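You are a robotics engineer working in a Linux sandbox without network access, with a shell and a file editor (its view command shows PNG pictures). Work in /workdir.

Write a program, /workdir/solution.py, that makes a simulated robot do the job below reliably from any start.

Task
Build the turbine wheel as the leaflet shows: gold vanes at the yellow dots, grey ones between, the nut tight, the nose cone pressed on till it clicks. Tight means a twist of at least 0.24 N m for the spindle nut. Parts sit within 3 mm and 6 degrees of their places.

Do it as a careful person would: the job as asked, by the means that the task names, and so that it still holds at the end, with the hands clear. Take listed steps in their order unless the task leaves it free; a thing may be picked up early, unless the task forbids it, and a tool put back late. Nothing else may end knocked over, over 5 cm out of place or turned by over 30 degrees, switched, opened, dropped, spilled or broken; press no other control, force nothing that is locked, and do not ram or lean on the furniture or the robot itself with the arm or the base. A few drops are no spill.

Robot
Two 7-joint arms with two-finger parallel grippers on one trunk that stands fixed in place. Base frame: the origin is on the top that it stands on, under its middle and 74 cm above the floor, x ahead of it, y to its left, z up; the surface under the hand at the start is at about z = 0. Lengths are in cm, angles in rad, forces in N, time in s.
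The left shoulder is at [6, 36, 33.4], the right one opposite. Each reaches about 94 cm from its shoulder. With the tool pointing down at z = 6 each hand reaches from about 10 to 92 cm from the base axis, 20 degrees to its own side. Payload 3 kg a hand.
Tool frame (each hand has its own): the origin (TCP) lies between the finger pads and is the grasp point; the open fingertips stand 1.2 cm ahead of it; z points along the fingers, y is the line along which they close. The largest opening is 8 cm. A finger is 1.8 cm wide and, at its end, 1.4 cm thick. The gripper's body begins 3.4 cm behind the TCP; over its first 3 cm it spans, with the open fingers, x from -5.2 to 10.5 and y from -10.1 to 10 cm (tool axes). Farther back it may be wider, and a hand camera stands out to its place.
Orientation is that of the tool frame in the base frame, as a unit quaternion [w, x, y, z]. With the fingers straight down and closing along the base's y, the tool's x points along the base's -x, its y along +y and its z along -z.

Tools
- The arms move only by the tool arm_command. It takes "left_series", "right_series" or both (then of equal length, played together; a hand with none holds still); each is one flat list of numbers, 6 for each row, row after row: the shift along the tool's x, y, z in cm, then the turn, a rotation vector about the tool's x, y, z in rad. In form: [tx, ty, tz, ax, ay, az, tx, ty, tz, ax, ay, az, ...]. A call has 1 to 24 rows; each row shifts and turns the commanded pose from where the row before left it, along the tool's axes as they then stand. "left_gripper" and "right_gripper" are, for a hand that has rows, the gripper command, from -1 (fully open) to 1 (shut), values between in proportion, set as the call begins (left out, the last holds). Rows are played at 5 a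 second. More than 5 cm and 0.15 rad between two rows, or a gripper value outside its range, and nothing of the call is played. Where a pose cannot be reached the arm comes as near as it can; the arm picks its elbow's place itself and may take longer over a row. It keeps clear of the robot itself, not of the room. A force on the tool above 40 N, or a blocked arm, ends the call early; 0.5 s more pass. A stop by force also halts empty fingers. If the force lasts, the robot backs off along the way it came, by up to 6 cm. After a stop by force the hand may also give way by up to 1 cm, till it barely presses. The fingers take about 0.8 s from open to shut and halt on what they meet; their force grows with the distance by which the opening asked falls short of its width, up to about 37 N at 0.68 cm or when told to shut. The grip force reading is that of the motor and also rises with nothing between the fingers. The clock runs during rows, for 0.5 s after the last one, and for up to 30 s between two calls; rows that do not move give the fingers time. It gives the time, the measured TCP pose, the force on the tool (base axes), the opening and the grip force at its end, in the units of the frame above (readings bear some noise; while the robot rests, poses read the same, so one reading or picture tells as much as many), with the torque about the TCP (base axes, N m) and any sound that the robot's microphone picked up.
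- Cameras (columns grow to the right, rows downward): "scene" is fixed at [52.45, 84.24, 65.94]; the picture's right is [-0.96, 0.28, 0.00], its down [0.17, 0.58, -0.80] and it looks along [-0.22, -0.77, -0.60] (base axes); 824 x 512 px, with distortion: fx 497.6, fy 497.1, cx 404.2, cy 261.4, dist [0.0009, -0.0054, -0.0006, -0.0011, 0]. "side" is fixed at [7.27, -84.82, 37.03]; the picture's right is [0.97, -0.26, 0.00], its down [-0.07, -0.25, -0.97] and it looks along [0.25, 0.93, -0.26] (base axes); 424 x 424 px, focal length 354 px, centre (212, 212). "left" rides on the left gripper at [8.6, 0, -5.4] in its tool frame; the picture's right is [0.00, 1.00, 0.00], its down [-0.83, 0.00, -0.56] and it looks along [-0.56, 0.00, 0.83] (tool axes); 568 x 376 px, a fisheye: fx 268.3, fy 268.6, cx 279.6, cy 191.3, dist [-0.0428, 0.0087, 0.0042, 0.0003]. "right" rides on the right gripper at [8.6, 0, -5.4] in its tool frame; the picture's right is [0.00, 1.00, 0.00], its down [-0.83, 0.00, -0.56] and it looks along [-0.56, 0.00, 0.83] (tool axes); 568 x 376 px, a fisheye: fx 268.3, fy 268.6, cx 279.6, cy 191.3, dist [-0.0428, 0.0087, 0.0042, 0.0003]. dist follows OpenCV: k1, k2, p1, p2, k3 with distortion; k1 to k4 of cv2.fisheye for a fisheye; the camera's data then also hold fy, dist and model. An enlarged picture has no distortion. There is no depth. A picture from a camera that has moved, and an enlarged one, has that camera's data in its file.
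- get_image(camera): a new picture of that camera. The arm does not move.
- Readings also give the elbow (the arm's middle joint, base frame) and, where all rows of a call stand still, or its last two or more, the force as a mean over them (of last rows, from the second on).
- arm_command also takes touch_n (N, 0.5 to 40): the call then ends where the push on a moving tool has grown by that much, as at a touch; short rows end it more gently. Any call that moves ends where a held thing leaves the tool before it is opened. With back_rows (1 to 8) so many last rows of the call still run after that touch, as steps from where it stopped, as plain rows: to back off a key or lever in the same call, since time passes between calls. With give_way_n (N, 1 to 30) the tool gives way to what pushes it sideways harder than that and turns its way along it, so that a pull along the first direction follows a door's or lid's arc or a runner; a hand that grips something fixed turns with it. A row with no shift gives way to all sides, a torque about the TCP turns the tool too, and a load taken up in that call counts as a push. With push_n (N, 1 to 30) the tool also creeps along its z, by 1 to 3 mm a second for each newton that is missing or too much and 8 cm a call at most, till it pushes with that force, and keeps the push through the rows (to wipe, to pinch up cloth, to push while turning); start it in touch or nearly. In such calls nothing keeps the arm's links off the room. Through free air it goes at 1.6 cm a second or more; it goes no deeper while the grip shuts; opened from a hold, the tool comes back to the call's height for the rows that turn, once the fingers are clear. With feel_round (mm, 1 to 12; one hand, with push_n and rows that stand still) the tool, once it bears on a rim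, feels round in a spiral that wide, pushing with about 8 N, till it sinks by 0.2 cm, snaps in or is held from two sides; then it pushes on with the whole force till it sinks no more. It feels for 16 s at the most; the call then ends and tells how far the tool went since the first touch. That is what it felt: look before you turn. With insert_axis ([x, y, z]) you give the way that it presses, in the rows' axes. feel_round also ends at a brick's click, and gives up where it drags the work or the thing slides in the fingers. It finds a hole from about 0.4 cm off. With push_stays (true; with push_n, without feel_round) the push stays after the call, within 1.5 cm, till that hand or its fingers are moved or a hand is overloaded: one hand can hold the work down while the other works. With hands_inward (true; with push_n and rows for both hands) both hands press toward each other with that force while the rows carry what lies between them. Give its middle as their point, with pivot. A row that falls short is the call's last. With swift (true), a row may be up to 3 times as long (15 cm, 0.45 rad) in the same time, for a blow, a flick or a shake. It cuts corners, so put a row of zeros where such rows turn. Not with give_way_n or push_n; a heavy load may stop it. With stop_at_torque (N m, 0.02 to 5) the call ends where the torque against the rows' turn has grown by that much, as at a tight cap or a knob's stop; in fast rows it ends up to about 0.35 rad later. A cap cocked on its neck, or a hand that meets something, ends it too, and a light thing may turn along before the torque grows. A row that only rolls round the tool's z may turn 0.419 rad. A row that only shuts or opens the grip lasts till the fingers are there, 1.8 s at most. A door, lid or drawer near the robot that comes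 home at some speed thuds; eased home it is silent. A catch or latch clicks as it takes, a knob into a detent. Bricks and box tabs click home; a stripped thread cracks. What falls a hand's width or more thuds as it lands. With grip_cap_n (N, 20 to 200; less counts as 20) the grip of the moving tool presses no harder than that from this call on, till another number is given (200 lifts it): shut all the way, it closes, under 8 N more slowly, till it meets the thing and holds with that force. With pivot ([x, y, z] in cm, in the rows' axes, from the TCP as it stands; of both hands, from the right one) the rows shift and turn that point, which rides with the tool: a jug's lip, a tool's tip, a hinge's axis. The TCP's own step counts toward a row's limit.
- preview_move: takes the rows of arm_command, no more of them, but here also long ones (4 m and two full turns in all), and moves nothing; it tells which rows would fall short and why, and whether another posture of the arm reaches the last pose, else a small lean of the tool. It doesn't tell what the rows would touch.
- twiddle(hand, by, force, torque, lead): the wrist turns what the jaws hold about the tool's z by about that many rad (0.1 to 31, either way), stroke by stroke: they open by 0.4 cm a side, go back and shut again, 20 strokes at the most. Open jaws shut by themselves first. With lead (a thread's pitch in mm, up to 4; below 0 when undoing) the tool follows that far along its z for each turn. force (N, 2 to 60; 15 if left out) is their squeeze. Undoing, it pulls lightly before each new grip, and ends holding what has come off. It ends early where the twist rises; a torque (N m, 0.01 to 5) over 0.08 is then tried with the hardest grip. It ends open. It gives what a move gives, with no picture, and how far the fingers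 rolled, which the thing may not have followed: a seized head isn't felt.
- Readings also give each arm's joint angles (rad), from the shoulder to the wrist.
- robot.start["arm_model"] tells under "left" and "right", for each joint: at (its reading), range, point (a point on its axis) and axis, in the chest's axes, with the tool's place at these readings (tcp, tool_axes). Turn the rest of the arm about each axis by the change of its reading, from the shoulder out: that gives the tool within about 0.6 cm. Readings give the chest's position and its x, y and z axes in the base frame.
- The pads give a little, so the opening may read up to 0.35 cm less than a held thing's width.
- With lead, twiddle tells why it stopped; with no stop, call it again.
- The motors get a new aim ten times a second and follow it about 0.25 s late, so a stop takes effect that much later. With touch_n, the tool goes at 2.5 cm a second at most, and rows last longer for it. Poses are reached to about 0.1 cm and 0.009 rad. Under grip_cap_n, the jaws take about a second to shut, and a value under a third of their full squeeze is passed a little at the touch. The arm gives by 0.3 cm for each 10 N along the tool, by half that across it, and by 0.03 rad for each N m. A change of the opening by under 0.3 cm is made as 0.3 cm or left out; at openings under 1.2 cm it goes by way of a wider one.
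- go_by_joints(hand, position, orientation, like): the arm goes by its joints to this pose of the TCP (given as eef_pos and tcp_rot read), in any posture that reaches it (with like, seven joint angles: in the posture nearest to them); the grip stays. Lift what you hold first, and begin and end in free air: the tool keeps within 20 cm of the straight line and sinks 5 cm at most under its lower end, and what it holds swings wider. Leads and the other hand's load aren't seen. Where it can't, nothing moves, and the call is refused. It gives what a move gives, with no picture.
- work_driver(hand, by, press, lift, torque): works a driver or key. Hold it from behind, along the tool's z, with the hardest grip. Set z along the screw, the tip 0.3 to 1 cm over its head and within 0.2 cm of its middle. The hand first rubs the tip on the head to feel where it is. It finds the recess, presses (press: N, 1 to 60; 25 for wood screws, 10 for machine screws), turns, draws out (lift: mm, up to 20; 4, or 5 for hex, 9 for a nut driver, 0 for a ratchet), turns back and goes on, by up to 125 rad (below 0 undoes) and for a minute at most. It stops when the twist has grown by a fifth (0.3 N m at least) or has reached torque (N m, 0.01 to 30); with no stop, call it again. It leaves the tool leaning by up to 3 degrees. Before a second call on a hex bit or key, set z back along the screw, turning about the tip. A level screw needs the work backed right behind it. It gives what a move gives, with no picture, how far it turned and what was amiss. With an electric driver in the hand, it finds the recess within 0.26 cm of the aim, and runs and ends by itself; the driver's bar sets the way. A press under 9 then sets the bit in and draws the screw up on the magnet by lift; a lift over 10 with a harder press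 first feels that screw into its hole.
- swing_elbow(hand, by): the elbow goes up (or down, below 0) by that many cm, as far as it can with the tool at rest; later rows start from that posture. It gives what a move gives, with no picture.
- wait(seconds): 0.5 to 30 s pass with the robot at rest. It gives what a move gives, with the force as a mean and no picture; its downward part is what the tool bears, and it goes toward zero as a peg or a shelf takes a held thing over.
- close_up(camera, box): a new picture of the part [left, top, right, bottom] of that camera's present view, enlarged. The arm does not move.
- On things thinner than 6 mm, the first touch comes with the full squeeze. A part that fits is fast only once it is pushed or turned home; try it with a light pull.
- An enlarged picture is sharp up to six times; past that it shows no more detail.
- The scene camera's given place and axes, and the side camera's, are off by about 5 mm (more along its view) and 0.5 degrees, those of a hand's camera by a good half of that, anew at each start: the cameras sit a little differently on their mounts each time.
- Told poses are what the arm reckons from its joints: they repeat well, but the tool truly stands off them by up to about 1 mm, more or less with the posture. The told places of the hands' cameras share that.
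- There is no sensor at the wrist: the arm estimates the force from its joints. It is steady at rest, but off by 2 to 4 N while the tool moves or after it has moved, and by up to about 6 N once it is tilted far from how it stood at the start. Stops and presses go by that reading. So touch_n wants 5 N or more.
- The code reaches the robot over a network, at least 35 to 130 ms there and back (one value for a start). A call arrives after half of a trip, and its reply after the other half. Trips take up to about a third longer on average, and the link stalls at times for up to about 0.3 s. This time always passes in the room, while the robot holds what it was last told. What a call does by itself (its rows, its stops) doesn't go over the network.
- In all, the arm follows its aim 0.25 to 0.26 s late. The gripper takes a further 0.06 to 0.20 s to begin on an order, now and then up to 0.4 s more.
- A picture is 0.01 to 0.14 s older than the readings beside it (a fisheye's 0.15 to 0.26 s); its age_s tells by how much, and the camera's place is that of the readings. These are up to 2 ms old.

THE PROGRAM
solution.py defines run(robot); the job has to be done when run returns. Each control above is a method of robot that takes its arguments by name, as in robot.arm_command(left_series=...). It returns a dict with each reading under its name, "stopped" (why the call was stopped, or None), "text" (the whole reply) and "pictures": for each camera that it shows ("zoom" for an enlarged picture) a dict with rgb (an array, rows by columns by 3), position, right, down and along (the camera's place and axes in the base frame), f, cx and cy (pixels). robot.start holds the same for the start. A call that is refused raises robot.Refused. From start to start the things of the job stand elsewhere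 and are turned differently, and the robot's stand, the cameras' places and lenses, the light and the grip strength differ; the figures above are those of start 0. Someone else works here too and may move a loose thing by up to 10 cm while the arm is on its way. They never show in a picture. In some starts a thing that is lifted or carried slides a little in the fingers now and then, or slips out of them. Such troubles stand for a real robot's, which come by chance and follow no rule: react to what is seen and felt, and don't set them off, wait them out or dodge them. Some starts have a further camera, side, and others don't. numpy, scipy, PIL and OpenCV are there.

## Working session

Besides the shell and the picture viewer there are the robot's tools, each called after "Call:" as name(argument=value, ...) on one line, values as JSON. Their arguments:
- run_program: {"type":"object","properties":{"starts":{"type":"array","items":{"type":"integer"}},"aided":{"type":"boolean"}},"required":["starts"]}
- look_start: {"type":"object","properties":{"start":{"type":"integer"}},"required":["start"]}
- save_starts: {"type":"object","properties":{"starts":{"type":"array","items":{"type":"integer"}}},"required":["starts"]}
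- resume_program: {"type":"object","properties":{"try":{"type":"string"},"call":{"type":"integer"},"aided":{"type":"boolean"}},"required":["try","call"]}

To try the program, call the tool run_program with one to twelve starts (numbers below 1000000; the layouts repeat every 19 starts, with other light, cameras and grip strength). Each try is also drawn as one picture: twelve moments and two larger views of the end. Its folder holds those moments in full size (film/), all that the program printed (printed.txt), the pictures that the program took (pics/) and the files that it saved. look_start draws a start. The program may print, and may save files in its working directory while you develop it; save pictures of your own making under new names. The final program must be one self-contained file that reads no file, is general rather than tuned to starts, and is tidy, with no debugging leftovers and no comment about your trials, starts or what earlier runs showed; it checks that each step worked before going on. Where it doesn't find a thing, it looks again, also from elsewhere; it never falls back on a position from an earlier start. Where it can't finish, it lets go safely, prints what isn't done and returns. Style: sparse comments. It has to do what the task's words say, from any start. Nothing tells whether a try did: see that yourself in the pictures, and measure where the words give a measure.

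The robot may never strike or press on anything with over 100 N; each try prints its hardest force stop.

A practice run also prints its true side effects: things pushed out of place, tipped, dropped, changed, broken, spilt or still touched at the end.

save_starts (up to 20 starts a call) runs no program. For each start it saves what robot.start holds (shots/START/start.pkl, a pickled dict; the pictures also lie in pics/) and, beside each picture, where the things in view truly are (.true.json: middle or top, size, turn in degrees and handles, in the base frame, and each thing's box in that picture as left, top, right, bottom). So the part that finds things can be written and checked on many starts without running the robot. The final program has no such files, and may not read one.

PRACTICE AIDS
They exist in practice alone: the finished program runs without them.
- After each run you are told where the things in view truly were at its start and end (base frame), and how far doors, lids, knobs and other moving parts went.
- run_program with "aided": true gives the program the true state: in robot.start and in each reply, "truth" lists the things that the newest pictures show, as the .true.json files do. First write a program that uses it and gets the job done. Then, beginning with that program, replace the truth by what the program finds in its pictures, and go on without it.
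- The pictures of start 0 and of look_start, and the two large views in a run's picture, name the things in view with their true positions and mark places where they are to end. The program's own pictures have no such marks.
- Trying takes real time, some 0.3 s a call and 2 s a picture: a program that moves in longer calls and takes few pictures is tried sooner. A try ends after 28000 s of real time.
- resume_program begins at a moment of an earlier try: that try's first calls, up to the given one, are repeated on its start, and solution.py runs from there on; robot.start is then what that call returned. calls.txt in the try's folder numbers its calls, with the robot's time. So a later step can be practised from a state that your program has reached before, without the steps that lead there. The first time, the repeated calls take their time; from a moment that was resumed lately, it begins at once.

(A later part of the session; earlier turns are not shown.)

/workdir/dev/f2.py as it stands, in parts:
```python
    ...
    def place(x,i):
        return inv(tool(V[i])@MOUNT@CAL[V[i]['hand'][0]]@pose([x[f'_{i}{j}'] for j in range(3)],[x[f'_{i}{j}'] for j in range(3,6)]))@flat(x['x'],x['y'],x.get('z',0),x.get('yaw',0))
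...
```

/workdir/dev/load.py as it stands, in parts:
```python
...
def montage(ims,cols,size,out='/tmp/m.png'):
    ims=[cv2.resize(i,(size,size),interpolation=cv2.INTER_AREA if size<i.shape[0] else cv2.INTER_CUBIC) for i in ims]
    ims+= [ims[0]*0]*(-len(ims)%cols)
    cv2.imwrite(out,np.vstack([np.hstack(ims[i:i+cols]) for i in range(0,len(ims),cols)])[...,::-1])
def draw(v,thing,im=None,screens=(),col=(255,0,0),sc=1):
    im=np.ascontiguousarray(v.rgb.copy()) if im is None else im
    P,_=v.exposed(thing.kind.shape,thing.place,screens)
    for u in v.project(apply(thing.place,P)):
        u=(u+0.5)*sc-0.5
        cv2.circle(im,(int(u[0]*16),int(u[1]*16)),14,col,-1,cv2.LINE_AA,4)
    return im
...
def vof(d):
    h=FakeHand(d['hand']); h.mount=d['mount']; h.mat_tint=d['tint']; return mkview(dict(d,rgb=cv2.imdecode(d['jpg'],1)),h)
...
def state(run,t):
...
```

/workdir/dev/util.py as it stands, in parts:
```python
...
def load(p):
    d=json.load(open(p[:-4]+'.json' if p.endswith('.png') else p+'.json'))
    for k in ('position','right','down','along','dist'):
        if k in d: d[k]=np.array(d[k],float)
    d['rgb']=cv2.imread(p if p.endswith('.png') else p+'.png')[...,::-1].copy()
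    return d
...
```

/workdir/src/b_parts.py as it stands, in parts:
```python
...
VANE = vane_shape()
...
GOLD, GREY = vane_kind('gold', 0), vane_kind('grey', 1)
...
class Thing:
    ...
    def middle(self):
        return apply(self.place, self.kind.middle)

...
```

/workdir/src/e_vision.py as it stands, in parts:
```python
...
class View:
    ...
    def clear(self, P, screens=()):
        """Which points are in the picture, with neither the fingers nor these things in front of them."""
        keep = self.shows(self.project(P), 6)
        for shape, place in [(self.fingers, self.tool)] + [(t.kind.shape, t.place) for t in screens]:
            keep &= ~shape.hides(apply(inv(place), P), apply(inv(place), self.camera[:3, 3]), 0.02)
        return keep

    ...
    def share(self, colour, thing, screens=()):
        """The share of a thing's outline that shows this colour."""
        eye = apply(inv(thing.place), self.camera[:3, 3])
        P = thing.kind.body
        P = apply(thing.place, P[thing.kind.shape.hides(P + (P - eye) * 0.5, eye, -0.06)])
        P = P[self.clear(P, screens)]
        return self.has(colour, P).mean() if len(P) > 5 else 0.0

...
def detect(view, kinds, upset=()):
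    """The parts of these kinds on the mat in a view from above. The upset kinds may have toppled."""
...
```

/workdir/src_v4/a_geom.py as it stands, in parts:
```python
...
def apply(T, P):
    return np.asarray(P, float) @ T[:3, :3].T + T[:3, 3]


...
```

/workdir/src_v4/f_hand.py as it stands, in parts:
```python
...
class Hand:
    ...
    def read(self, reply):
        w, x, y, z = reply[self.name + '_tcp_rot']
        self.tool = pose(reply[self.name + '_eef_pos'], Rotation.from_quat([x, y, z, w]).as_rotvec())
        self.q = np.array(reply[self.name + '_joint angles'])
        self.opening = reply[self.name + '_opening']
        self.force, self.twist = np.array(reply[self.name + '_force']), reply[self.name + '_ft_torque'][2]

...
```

Call:
resume_program(try="039_start57", call=334)

```text
start 57: the program ran to its end; ended at 1104 s after 389 calls; force stops 0; side effects: none; picture: runs/041_start57/film.png
truly, at the start (base frame, cm): brass sleeve middle [45.7, 44.4, 0.8], turned -49.0 degrees; turbine disc middle [47.7, 18.6, 2.1], turned 90.0 degrees; gold turbine vane middle [23.7, 4.4, 1.1], turned 67.0 degrees; grey turbine vane middle [24.1, 18.2, 1.1], turned 117.0 degrees; gold turbine vane middle [30.2, 15.6, 1.1], turned 81.0 degrees; grey turbine vane middle [36.1, 14.3, 1.1], turned 101.0 degrees; gold turbine vane middle [35.0, 28.6, 1.1], turned 54.0 degrees; grey turbine vane middle [11.5, 15.5, 1.1], turned 126.0 degrees; gold turbine vane middle [18.1, -10.5, 1.1], turned -117.0 degrees; grey turbine vane middle [25.9, -5.8, 1.1], turned -109.0 degrees; gold turbine vane middle [47.4, -5.1, 1.1], turned -127.0 degrees; grey turbine vane middle [33.4, -13.5, 1.1], turned -56.0 degrees; gold turbine vane middle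 [30.4, -24.6, 1.1], turned -128.0 degrees; grey turbine vane middle [37.2, -29.1, 1.1], turned -86.0 degrees; cover plate middle [47.4, -20.4, 1.0], turned -8.0 degrees; thick washer middle [13.0, -18.9, 0.5], turned -145.0 degrees
truly, at the end (base frame, cm): turbine disc middle [37.5, 0.0, 7.7], turned 151.0 degrees; gold turbine vane middle [31.5, 3.3, 6.9], turned 151.0 degrees; grey turbine vane middle [34.2, -6.1, 6.9], turned -119.0 degrees; gold turbine vane middle [37.6, -6.9, 6.9], turned -89.0 degrees; grey turbine vane middle [40.9, 6.0, 6.9], turned 61.0 degrees; gold turbine vane middle [43.4, 3.5, 6.9], turned 31.0 degrees; grey turbine vane middle [11.5, 15.5, 1.1], turned 126.0 degrees; gold turbine vane middle [37.4, 6.8, 6.9], turned 91.0 degrees; grey turbine vane middle [30.6, -0.1, 6.9], turned -179.0 degrees; gold turbine vane middle [43.5, -3.3, 6.8], turned -29.0 degrees; grey turbine vane middle [44.4, 0.1, 6.9], turned 1.0 degrees; gold turbine vane middle [31.6, -3.6, 6.9], turned -149.0 degrees; grey turbine vane middle [41.1, -5.9, 6.9], turned -59.0 degrees; cover plate middle [47.4, -20.4, 1.0], turned -8.0 degrees; thick washer middle [13.0, -18.9, 0.5], turned -145.0 degrees; spindle nut middle [27.6, -33.2, 0.7], turned 70.0 degrees
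Trying again: the gold vane needs another grip.
Trying again: stopped (left hand): the held thing left the tool; the commanded pose is now the measured one.
Trying again: the grey vane slipped out of the fingers.
Trying again: the grey vane is not in its seat.
Trying again: the grey vane needs another grip.
Trying again: the grey vane needs another grip.
Trying again: the grey vane was missed by the fingers.
Trying again: the grey vane needs another grip.
Trying again: the grey vane needs another grip.
Trying again: the grey vane is out of reach.
Trying again: the grey vane is out of reach.
Trying again: the grey vane is out of reach.
Trying again: the grey vane is out of reach.
Trying again: the grey vane is out of reach.
Trying again: the grey vane is out of reach.
Trying again: the grey vane is out of reach.
Trying again: the grey vane is out of reach.
Trying again: the grey vane is out of reach.
Trying again: the grey vane is out of reach.
Trying again: the grey vane is out of reach.
Not finished: the grey vane is out of reach. Not done: grey vane, cover plate, washer, nut, nose cone
```

```bash
cd /workdir && grep -E '^(==|!!|##)|detect|locate grey' runs/041_start57/trace.txt | grep -v '## state\|make_room\|leave_vane' | cut -c1-170 | awk '/grey vane slipped/{p=1} p' | head -120 | awk 'NR<12 || NR>62'
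```

```text
!! SETBACK the grey vane slipped out of the fingers
== inspect [] cpu 29
== seat_view ['grey vane'] cpu 29
   locate grey vane score 0.24 off [ 0.002 -0.006  0.069  0.003 -0.015 -0.021]
== seat_view ['grey vane'] cpu 29
   locate grey vane score 0.23 off [-0.043 -0.007  0.052 -0.002 -0.041  0.019]
## ASTRAY [(array([25.619, -3.847,  0.949]), 1.58, -1.94)]
!! SETBACK the grey vane is not in its seat
   detect 27 [('grey vane', 24.0, 18.3), ('grey vane', 25.4, -3.7, 'FALLEN'), ('washer', 12.9, -18.9), ('grey vane', 26.0, -2.2, 'FALLEN'), ('grey vane', 11.4, 15.5), ('g
   detect 28 [('grey vane', 24.0, 18.3), ('washer', 12.9, -18.9), ('grey vane', 26.0, -3.9), ('grey vane', 47.0, 0.7), ('grey vane', 43.0, 7.9)]
== take [('grey vane', 'left', array([26.008, -3.858]), 0.3, 2.6)] cpu 85
== take [('grey vane', 'left', array([25.552, -3.81 ]), 0.55, 2.15)] cpu 96
   locate grey vane score 0.86 off [-0.021  0.007 -0.014 -0.003 -0.006 -0.033]
== set_aside ['left'] cpu 96
   detect 31 [('nose cone', 38.8, 36.1), ('grey vane', 35.9, 22.1, 'FALLEN'), ('grey vane', 23.9, 18.2), ('grey vane', 58.1, 21.0, 'FALLEN'), ('grey vane', 45.4, -3.0, 'F
== take [('grey vane', 'right', array([35.864, 22.092]), 0.3, 5.57)] cpu 100
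   locate grey vane score 0.71 off [ 0.126  0.013 -0.001 -0.005 -0.011 -0.002]
== set_aside ['right'] cpu 101
   detect 33 [('nose cone', 38.8, 36.2), ('grey vane', 39.9, 21.9), ('grey vane', 24.0, 18.2), ('grey vane', 58.1, 21.1, 'FALLEN')]
== fetch ['grey vane'] cpu 105
== take [('grey vane', 'right', array([39.949, 21.89 ]), 0.0, 2.6)] cpu 105
   locate grey vane score 0.85 off [ 0.019  0.03  -0.018  0.    -0.001  0.023]
== fit_in ['right'] cpu 105
   locate grey vane score 0.90 off [-0.052 -0.005  0.013 -0.005  0.004  0.008]
== inspect [] cpu 106
   locate grey vane score 0.74 off [-0.078 -0.013  0.01   0.001  0.016 -0.007]
== fetch ['grey vane'] cpu 106
== take [('grey vane', 'right', array([23.963, 18.195]), 0.0, 2.6)] cpu 106
   locate grey vane score 0.84 off [-0.071 -0.089  0.009 -0.    -0.001 -0.004]
== fit_in ['right'] cpu 106
   locate grey vane score 0.84 off [-0.01   0.031  0.014 -0.001  0.006  0.   ]
== inspect [] cpu 107
   locate grey vane score 0.75 off [-0.052  0.014  0.028 -0.001  0.032  0.006]
== fetch ['grey vane'] cpu 107
== take [('grey vane', 'right', array([58.133, 21.051]), 0.3, 2.14)] cpu 108
   locate grey vane score 0.51 off [-0.003 -0.274 -0.976  0.002  0.007 -0.046]
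   locate grey vane score 0.21 off [ 0.268  1.058  0.001  0.     0.    -0.024]
   locate grey vane score 0.25 off [-0.508  0.1   -0.001 -0.    -0.    -0.238]
   locate grey vane score 0.15 off [ 0.425  0.304  0.001 -0.     0.    -0.22 ]
   locate grey vane score 0.19 off [ 0.935  0.743 -0.001 -0.     0.     0.253]
   locate grey vane score 0.22 off [ 1.284  0.731  0.006 -0.    -0.     0.184]
   locate grey vane score 0.16 off [ 1.334  0.218  0.01  -0.    -0.    -0.117]
   locate grey vane score 0.23 off [ 0.736 -0.251  0.004  0.     0.    -0.002]
   locate grey vane score 0.21 off [-0.773 -0.103 -0.001  0.001  0.    -0.178]
   locate grey vane score 0.17 off [ 1.304 -0.05   0.001  0.    -0.    -0.133]
   locate grey vane score 0.24 off [ 0.746 -0.789  0.003 -0.     0.001 -0.058]
   locate grey vane score 0.20 off [-1.061 -0.703 -0.003 -0.    -0.     0.085]
   locate grey vane score 0.21 off [-0.417  0.461  0.001 -0.     0.     0.143]
   locate grey vane score 0.37 off [-0.697 -0.004 -0.864 -0.022  0.314  0.025]
   locate grey vane score 0.41 off [ 0.094 -0.     0.013 -0.034 -0.202  0.002]
   locate grey vane score 0.13 off [ 1.008 -0.003  0.019  0.009 -0.275  0.01 ]
   locate grey vane score 0.21 off [ 0.638 -0.001 -0.83   0.01   0.256 -0.015]
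   locate grey vane score 0.18 off [ 0.958 -0.005 -0.397  0.001  0.173 -0.025]
   locate grey vane score 0.18 off [ 1.164  0.004  0.495 -0.018 -0.161  0.013]
   locate grey vane score 0.22 off [ 0.793  0.004  0.382 -0.021  0.146 -0.006]
   locate grey vane score 0.45 off [ 1.134  0.001  0.171  0.021 -0.194 -0.021]
   locate grey vane score 0.20 off [ 1.705  0.006  0.144  0.002 -0.222 -0.005]
   locate grey vane score 0.26 off [ 0.849  0.     0.747 -0.005 -0.077 -0.013]
   locate grey vane score 0.25 off [-1.296 -0.003  0.914  0.014  0.018 -0.002]
   locate grey vane score 0.21 off [-0.641 -0.002 -0.636  0.006  0.252  0.02 ]
   locate grey vane score 0.36 off [ 0.002  0.672 -0.554 -0.246  0.043  0.03 ]
   locate grey vane score 0.32 off [-0.001  1.404 -0.152  0.243  0.023  0.022]
   locate grey vane score 0.19 off [-0.001  0.813  0.418 -0.159 -0.009 -0.003]
   locate grey vane score 0.31 off [ 0.002  0.591  0.761 -0.213  0.021  0.021]
   locate grey vane score 0.49 off [0.    0.903 0.168 0.194 0.027 0.008]
   locate grey vane score 0.24 off [ 0.005 -1.604 -0.105 -0.109 -0.012  0.004]
   locate grey vane score 0.35 off [ 0.004 -1.221  0.553 -0.248 -0.038 -0.03 ]
   locate grey vane score 0.32 off [ 0.003 -0.862  0.147  0.245 -0.025 -0.022]
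   locate grey vane score 0.21 off [ 0.001 -1.434 -0.204 -0.171  0.007 -0.005]
```

```bash
cd /workdir && grep -E '^(== take|!!|##)|detect' runs/041_start57/trace.txt | grep -v '## state' | awk '/grey vane slipped/{p=1} p' | sed "s/'grey vane'/G/g; s/array//" | cut -c1-210 | sed -n '3,26p'; python3 - <<'E'
exec(open('/workdir/dev/load.py').read())
D=pickle.load(open('/workdir/runs/041_start57/views.pkl','rb'))
for t in (800,1104):
    j=state('041_start57',t); print(t,[(x.kind.name,x.middle.round(1).tolist(),x.place[2,:3].round(1).tolist()) for x in j.room.loose if x.kind is GREY]); print(j.room.leaflet[[0,21],:3])
ims=[]
for i in (27,31):
    v=vof(D[i]); im=np.ascontiguousarray(v.rgb.copy())
    for t in detect(v,[GREY],{GREY}): draw(v,t,im)
    ims.append(im)
ims.append(vof(D[[i for i,d in enumerate(D) if len(d['fits'])>30][-1]]).rgb)
montage(ims,3,568)
E
```

```text
!! SETBACK the grey vane is not in its seat
   detect 27 [(G, 24.0, 18.3), (G, 25.4, -3.7, 'FALLEN'), ('washer', 12.9, -18.9), (G, 26.0, -2.2, 'FALLEN'), (G, 11.4, 15.5), (G, 42.6, -6.9), (G, 46.3, 0.2), (G, 42.4, 7.1)]
   detect 28 [(G, 24.0, 18.3), ('washer', 12.9, -18.9), (G, 26.0, -3.9), (G, 47.0, 0.7), (G, 43.0, 7.9)]
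== take [(G, 'left', ([26.008, -3.858]), 0.3, 2.6)] cpu 85
!! SETBACK the grey vane needs another grip
== take [(G, 'left', ([25.552, -3.81 ]), 0.55, 2.15)] cpu 96
   detect 31 [('nose cone', 38.8, 36.1), (G, 35.9, 22.1, 'FALLEN'), (G, 23.9, 18.2), (G, 58.1, 21.0, 'FALLEN'), (G, 45.4, -3.0, 'FALLEN')]
== take [(G, 'right', ([35.864, 22.092]), 0.3, 5.57)] cpu 100
   detect 33 [('nose cone', 38.8, 36.2), (G, 39.9, 21.9), (G, 24.0, 18.2), (G, 58.1, 21.1, 'FALLEN')]
== take [(G, 'right', ([39.949, 21.89 ]), 0.0, 2.6)] cpu 105
== take [(G, 'right', ([23.963, 18.195]), 0.0, 2.6)] cpu 106
== take [(G, 'right', ([58.133, 21.051]), 0.3, 2.14)] cpu 108
!! SETBACK the grey vane needs another grip
== take [(G, 'right', ([57.882, 20.099]), 0.0, 2.14)] cpu 116
!! SETBACK the grey vane was missed by the fingers
== take [(G, 'left', ([58.056, 20.1  ]), 0.0, 2.15)] cpu 124
!! SETBACK the grey vane needs another grip
== take [(G, 'left', ([58.762, 20.125]), 0.3, 2.16)] cpu 134
!! SETBACK the grey vane needs another grip
!! SETBACK the grey vane is out of reach
!! SETBACK the grey vane is out of reach
!! SETBACK the grey vane is out of reach
!! SETBACK the grey vane is out of reach
!! SETBACK the grey vane is out of reach
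800 [('grey vane', [25.9, -5.7, 1.1], [0.0, -0.0, 1.0]), ('grey vane', [24.0, 18.3, 1.1], [0.0, 0.0, 1.0]), ('grey vane', [11.5, 15.5, 1.1], [-0.0, 0.0, 1.0])]
[[ 58.8 -20.    0. ]
 [ 58.8  22.    0. ]]
1104 [('grey vane', [59.2, 20.2, 2.8], [1.0, -0.1, -0.1])]
[[ 58.8 -20.    0. ]
 [ 58.8  22.    0. ]]
```

View /tmp/m.png

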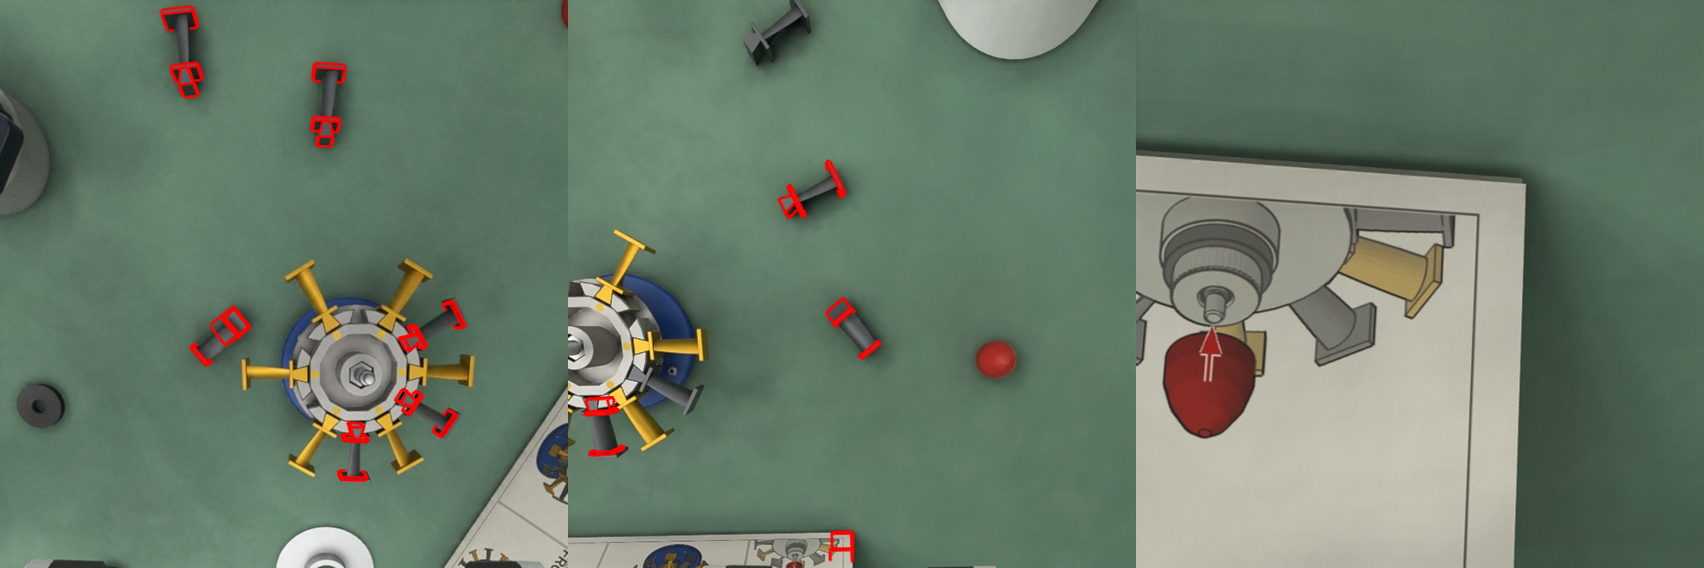

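```bash
cd /workdir && python3 - <<'E'
exec(open('/workdir/dev/load.py').read())
D=pickle.load(open('/workdir/runs/041_start57/views.pkl','rb'))
j=state('041_start57',800); t=[x for x in j.room.loose if x.kind is GREY and x.middle[0]<12][0]
for i in (27,28,31,33):
    v=vof(D[i]); print(i,round(v.share('mat',t),2),v.clear(apply(t.place,VANE.skin)).mean().round(2))
# accepted scores in take
S=[]
for f in sorted(glob.glob('/workdir/runs/03[5-9]_*/trace.txt')):
    L=open(f).read().split('\n== ')
    for b in L:
        if b.startswith('take'):
            sc=[float(x) for x in re.findall(r'locate .* score ([\d.]+)',b)]
            ok='SETBACK' not in b or 'slipped' in b
            if sc: S.append((max(sc),ok,b[7:22],f[14:25],'missed' in b,'where it' in b))
print(len(S)); 
for s in sorted(S)[:32]: print(s)
E
```

```text
27 0.4 1.0
28 0.31 0.7
31 0.54 0.89
33 1.0 0.05
949
(0.07, False, "'grey vane', 'r", '039_start60', False, True)
(0.17, False, "'gold vane', 'l", '038_start37', False, True)
(0.27, False, "'gold vane', 'r", '039_start53', False, True)
(0.64, True, "'grey vane', 'l", '039_start64', False, False)
(0.65, False, "'gold vane', 'r", '039_start54', True, False)
(0.69, True, "'nut', 'right',", '035_start31', False, False)
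(0.7, True, "'cover plate', ", '035_start28', False, False)
(0.7, True, "'grey vane', 'l", '037_start37', False, False)
(0.7, True, "'grey vane', 'r", '039_start49', False, False)
(0.7, True, "'grey vane', 'r", '039_start61', False, False)
(0.71, False, "'gold vane', 'l", '038_start42', False, False)
(0.71, True, "'gold vane', 'l", '038_start36', False, False)
(0.71, True, "'gold vane', 'l", '038_start42', False, False)
(0.71, True, "'grey vane', 'l", '035_start23', False, False)
(0.71, True, "'grey vane', 'l", '039_start49', False, False)
(0.71, True, "'grey vane', 'r", '035_start24', False, False)
(0.71, True, "'nut', 'left', ", '039_start61', False, False)
(0.72, False, "'gold vane', 'l", '037_start25', False, False)
(0.72, True, "'gold vane', 'l", '038_start42', False, False)
(0.72, True, "'gold vane', 'l", '038_start42', False, False)
(0.72, True, "'gold vane', 'l", '038_start42', False, False)
(0.72, True, "'gold vane', 'l", '038_start42', False, False)
(0.72, True, "'grey vane', 'r", '035_start29', False, False)
(0.73, False, "'grey vane', 'r", '039_start54', False, True)
(0.73, False, "'nut', 'right',", '035_start31', True, False)
(0.73, False, "'sleeve', 'righ", '039_start54', True, False)
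(0.73, True, "'gold vane', 'l", '038_start42', False, False)
(0.73, True, "'grey vane', 'l", '035_start24', False, False)
(0.73, True, "'grey vane', 'l", '035_start26', False, False)
(0.73, True, "'grey vane', 'r", '035_start32', False, False)
(0.73, True, "'grey vane', 'r", '039_start54', False, False)
(0.73, True, "'nut', 'left', ", '039_start56', False, False)
```

```bash
cd /workdir; wc -l src/*.py; cat src/g_bench.py
```

```text
  180 src/a_geom.py
  190 src/b_parts.py
   92 src/c_arm.py
   98 src/d_space.py
  258 src/e_vision.py
  219 src/f_hand.py
  140 src/g_bench.py
  486 src/h_job.py
 1663 total


class GiveUp(Exception):
    """The job cannot be finished."""


SURVEY = [(42, 0), (42, 30), (42, -30), (16, -22), (16, 22), (36, -56), (12, -56), (36, 58), (12, 56), (16, 0)]
ROUND = np.arange(12) * PI / 6


class Bench:
    """The two hands, and what they have seen of the table."""

    def __init__(self, robot):
        self.hands = [Hand(name, robot) for name in ('left', 'right')]
        self.room = Room([hand.arm.shoulder for hand in self.hands])
        for hand, other in zip(self.hands, self.hands[::-1]):
            hand.room, hand.other = self.room, other
        self.cells = np.stack(np.meshgrid(np.arange(-20, 91.0), np.arange(-90, 91.0), [0.0]), -1)[:, :, 0]
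        self.mat = np.zeros(self.cells.shape[:2], np.float32)
        self.random = np.random.default_rng(1)
        self.upset = set()

    def view_of(self, point, distance, radius, pitches, yaws=ROUND, hands=None):
        """Takes a hand's camera to where it sees a point; None if there is no such place."""
        for pitch in pitches:
            found = filter(None, (hand.vantage(point, distance, [pitch], yaws) for hand in hands or self.hands))
            for reach in sorted(found, key=lambda r: r.cost + 0.3 * (r.hand.park is not None)):
                try:
                    reach.hand.go(reach)
                except Setback:
                    reach.hand.note_failure()
                    continue
                return reach.hand.look(point, radius)
        return None

    def overhead(self, spot, hands=None):
        """A view from above. The mat's map gets 1 where it has shown and -1 where something else has."""
        view = self.view_of(np.array([*spot[:2], 0.0]), 46, 23, (0.38, 0.15, 0.6, -0.1, 0.8), hands=hands)
        if view:
            self.mat[view.shows(view.project(self.cells), 25) & (self.mat == 0)] = -1
            self.mat[view.has('mat', self.cells)] = 1
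        return view

    def spots(self):
        """Places to look down on: all over the table, then all over again from other angles."""
        return SURVEY + [np.add(spot, self.random.uniform(-11, 11, 2)) for spot in SURVEY]

    def find_leaflet(self):
        """Its foot is a straight edge of its width, with mat in front of it and at both ends."""
        half, best = Room.LEAFLET[0] / 2, (2.0, None)
        grid = level(np.stack(np.meshgrid(*[np.arange(-28, 29.0)] * 2), -1).reshape(-1, 2), 0)
        for yaw in np.arange(-0.6, 0.61, 0.03):
            x, y = apply(flat(0, 0, 0, -yaw), grid)[:, :2].T.reshape(2, 57, 57)
            front, under = (abs(x + 1.5) < 1.5) & (abs(y) < half), (abs(x - 2.5) < 2.5) & (abs(y) < half)
            ends, beyond = under & (abs(y) > half - 3), (abs(x - 2.5) < 2.5) & (abs(abs(y) - half - 1.5) < 1.5)
            kernel = sum(k * m / m.sum() for k, m in ((1, front), (-0.5, under), (-0.5, ends), (1, beyond)))
            merit = cv2.filter2D(self.mat, -1, kernel, borderType=cv2.BORDER_CONSTANT)
            if merit.max() > best[0]:
                best = merit.max(), flat(*self.cells.reshape(-1, 3)[merit.argmax()], yaw)
        return best[1]

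    def find_fixtures(self):
        views, stands = [], []
        for spot in self.spots():
            view = self.overhead(spot)
            if view:
                views.append(view)
                stands = stands or detect(view, [STAND])
            foot = self.find_leaflet() if len(views) >= 3 else None
            if stands and foot is not None:
                self.room.built.append(stands[0])
                self.room.set_leaflet(foot)
                return views
        raise GiveUp('the stand or the leaflet is not to be seen')

    def calibrate(self):
        """Finds how each camera sits on its hand, and the stand's exact place, from views all round it."""
        stand, sightings = self.room.built[0], []
        point = apply(stand.place, (0, 0, 5))
        moves = nudges((0, 1, 0.17), (1, 1, 0.17), (2, 0.6, 0.3))
        for i, hand in enumerate(self.hands):
            for k in range(8):
                if sum(j == i for j, *_ in sightings) == 4:
                    break
                yaws = k * PI / 2 + (k > 3) * PI / 4 + np.array([0, 0.3, -0.3])
                view = self.view_of(point, 21, 9, [(0.05, 0.4), (0.4, 0.05)][k % 2], yaws, [hand])
                if not view:
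                    continue
                fit = view.locate(STAND.shape, stand.place, moves, FREE)
                if not sightings:
                    fit = view.locate(STAND.shape, fit.place, nudges((5, PI / 3, 0.02)), FREE)
                    stand.place = flat(*stand.place[:3, 3], yaw_of(fit.place))
                if fit.score > 0.45:
                    doubt = np.linalg.inv(fit.weight) + np.diag(np.repeat([0.04, 0.001], 3) ** 2)
                    sightings.append((i, view.tool, inv(view.camera) @ fit.place, np.linalg.inv(np.linalg.cholesky(doubt))))
            if sum(j == i for j, *_ in sightings) < 2:
                raise GiveUp(f'the {hand.name} camera gets no good view of the stand')

        def misses(x):
            mounts, place = [MOUNT @ pose(m[:3], m[3:]) for m in x[3:].reshape(2, 6)], flat(x[0], x[1], 0, x[2])
            return np.concatenate([scale @ offset(seen, inv(tool @ mounts[i]) @ place) for i, tool, seen, scale in sightings]
                                  + [x[3:] / np.tile(np.repeat([0.3, 0.006], 3), 2)])

        x = least_squares(misses, np.r_[stand.place[:2, 3], yaw_of(stand.place), np.zeros(12)], loss='soft_l1', f_scale=2).x
        stand.place = flat(x[0], x[1], 0, x[2])
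        for hand, m in zip(self.hands, x[3:].reshape(2, 6)):
            hand.mount = MOUNT @ pose(m[:3], m[3:])

    def note(self, view):
        """Brings the list of loose parts up to date with a view from above."""
        room = self.room
        kinds = [kind for kind in ORDER if sum(t.kind is kind for t in room.built) < len(kind.seats)]
        screens = room.built[1:] + [t for t in room.loose if t.aloft]
        seen = [t for t in detect(view, kinds, self.upset) if ball_gap(level([t.middle], 0), room.body) > -2
                and norm((t.middle - room.built[0].middle)[:2]) > 6.5
                and not in_the_way(view.camera[:3, 3], t.middle, room.leaflet)
                and view.clear(apply(t.place, t.kind.shape.skin), screens).mean() > 0.6]
        room.loose = seen + [t for t in room.loose if view.share('mat', t) < 0.95 and not any(overlap(t, s) for s in seen)]

    def lacking(self, kinds):
        things = self.room.loose + self.room.built + [hand.load for hand in self.hands if hand.load]
        return [kind for kind in kinds if sum(t.kind is kind for t in things) < len(kind.seats)]

    def look_again(self, spot):
        view = self.overhead(spot)
        if view:
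            self.note(view)

    def search(self, kinds, spots):
        for spot in spots:
            if self.lacking(kinds):
                self.look_again(spot)

    def survey(self):
        views = self.find_fixtures()
        self.calibrate()
        for view in views:
            self.note(view)
        self.search(ORDER, self.spots()[len(views):])
```

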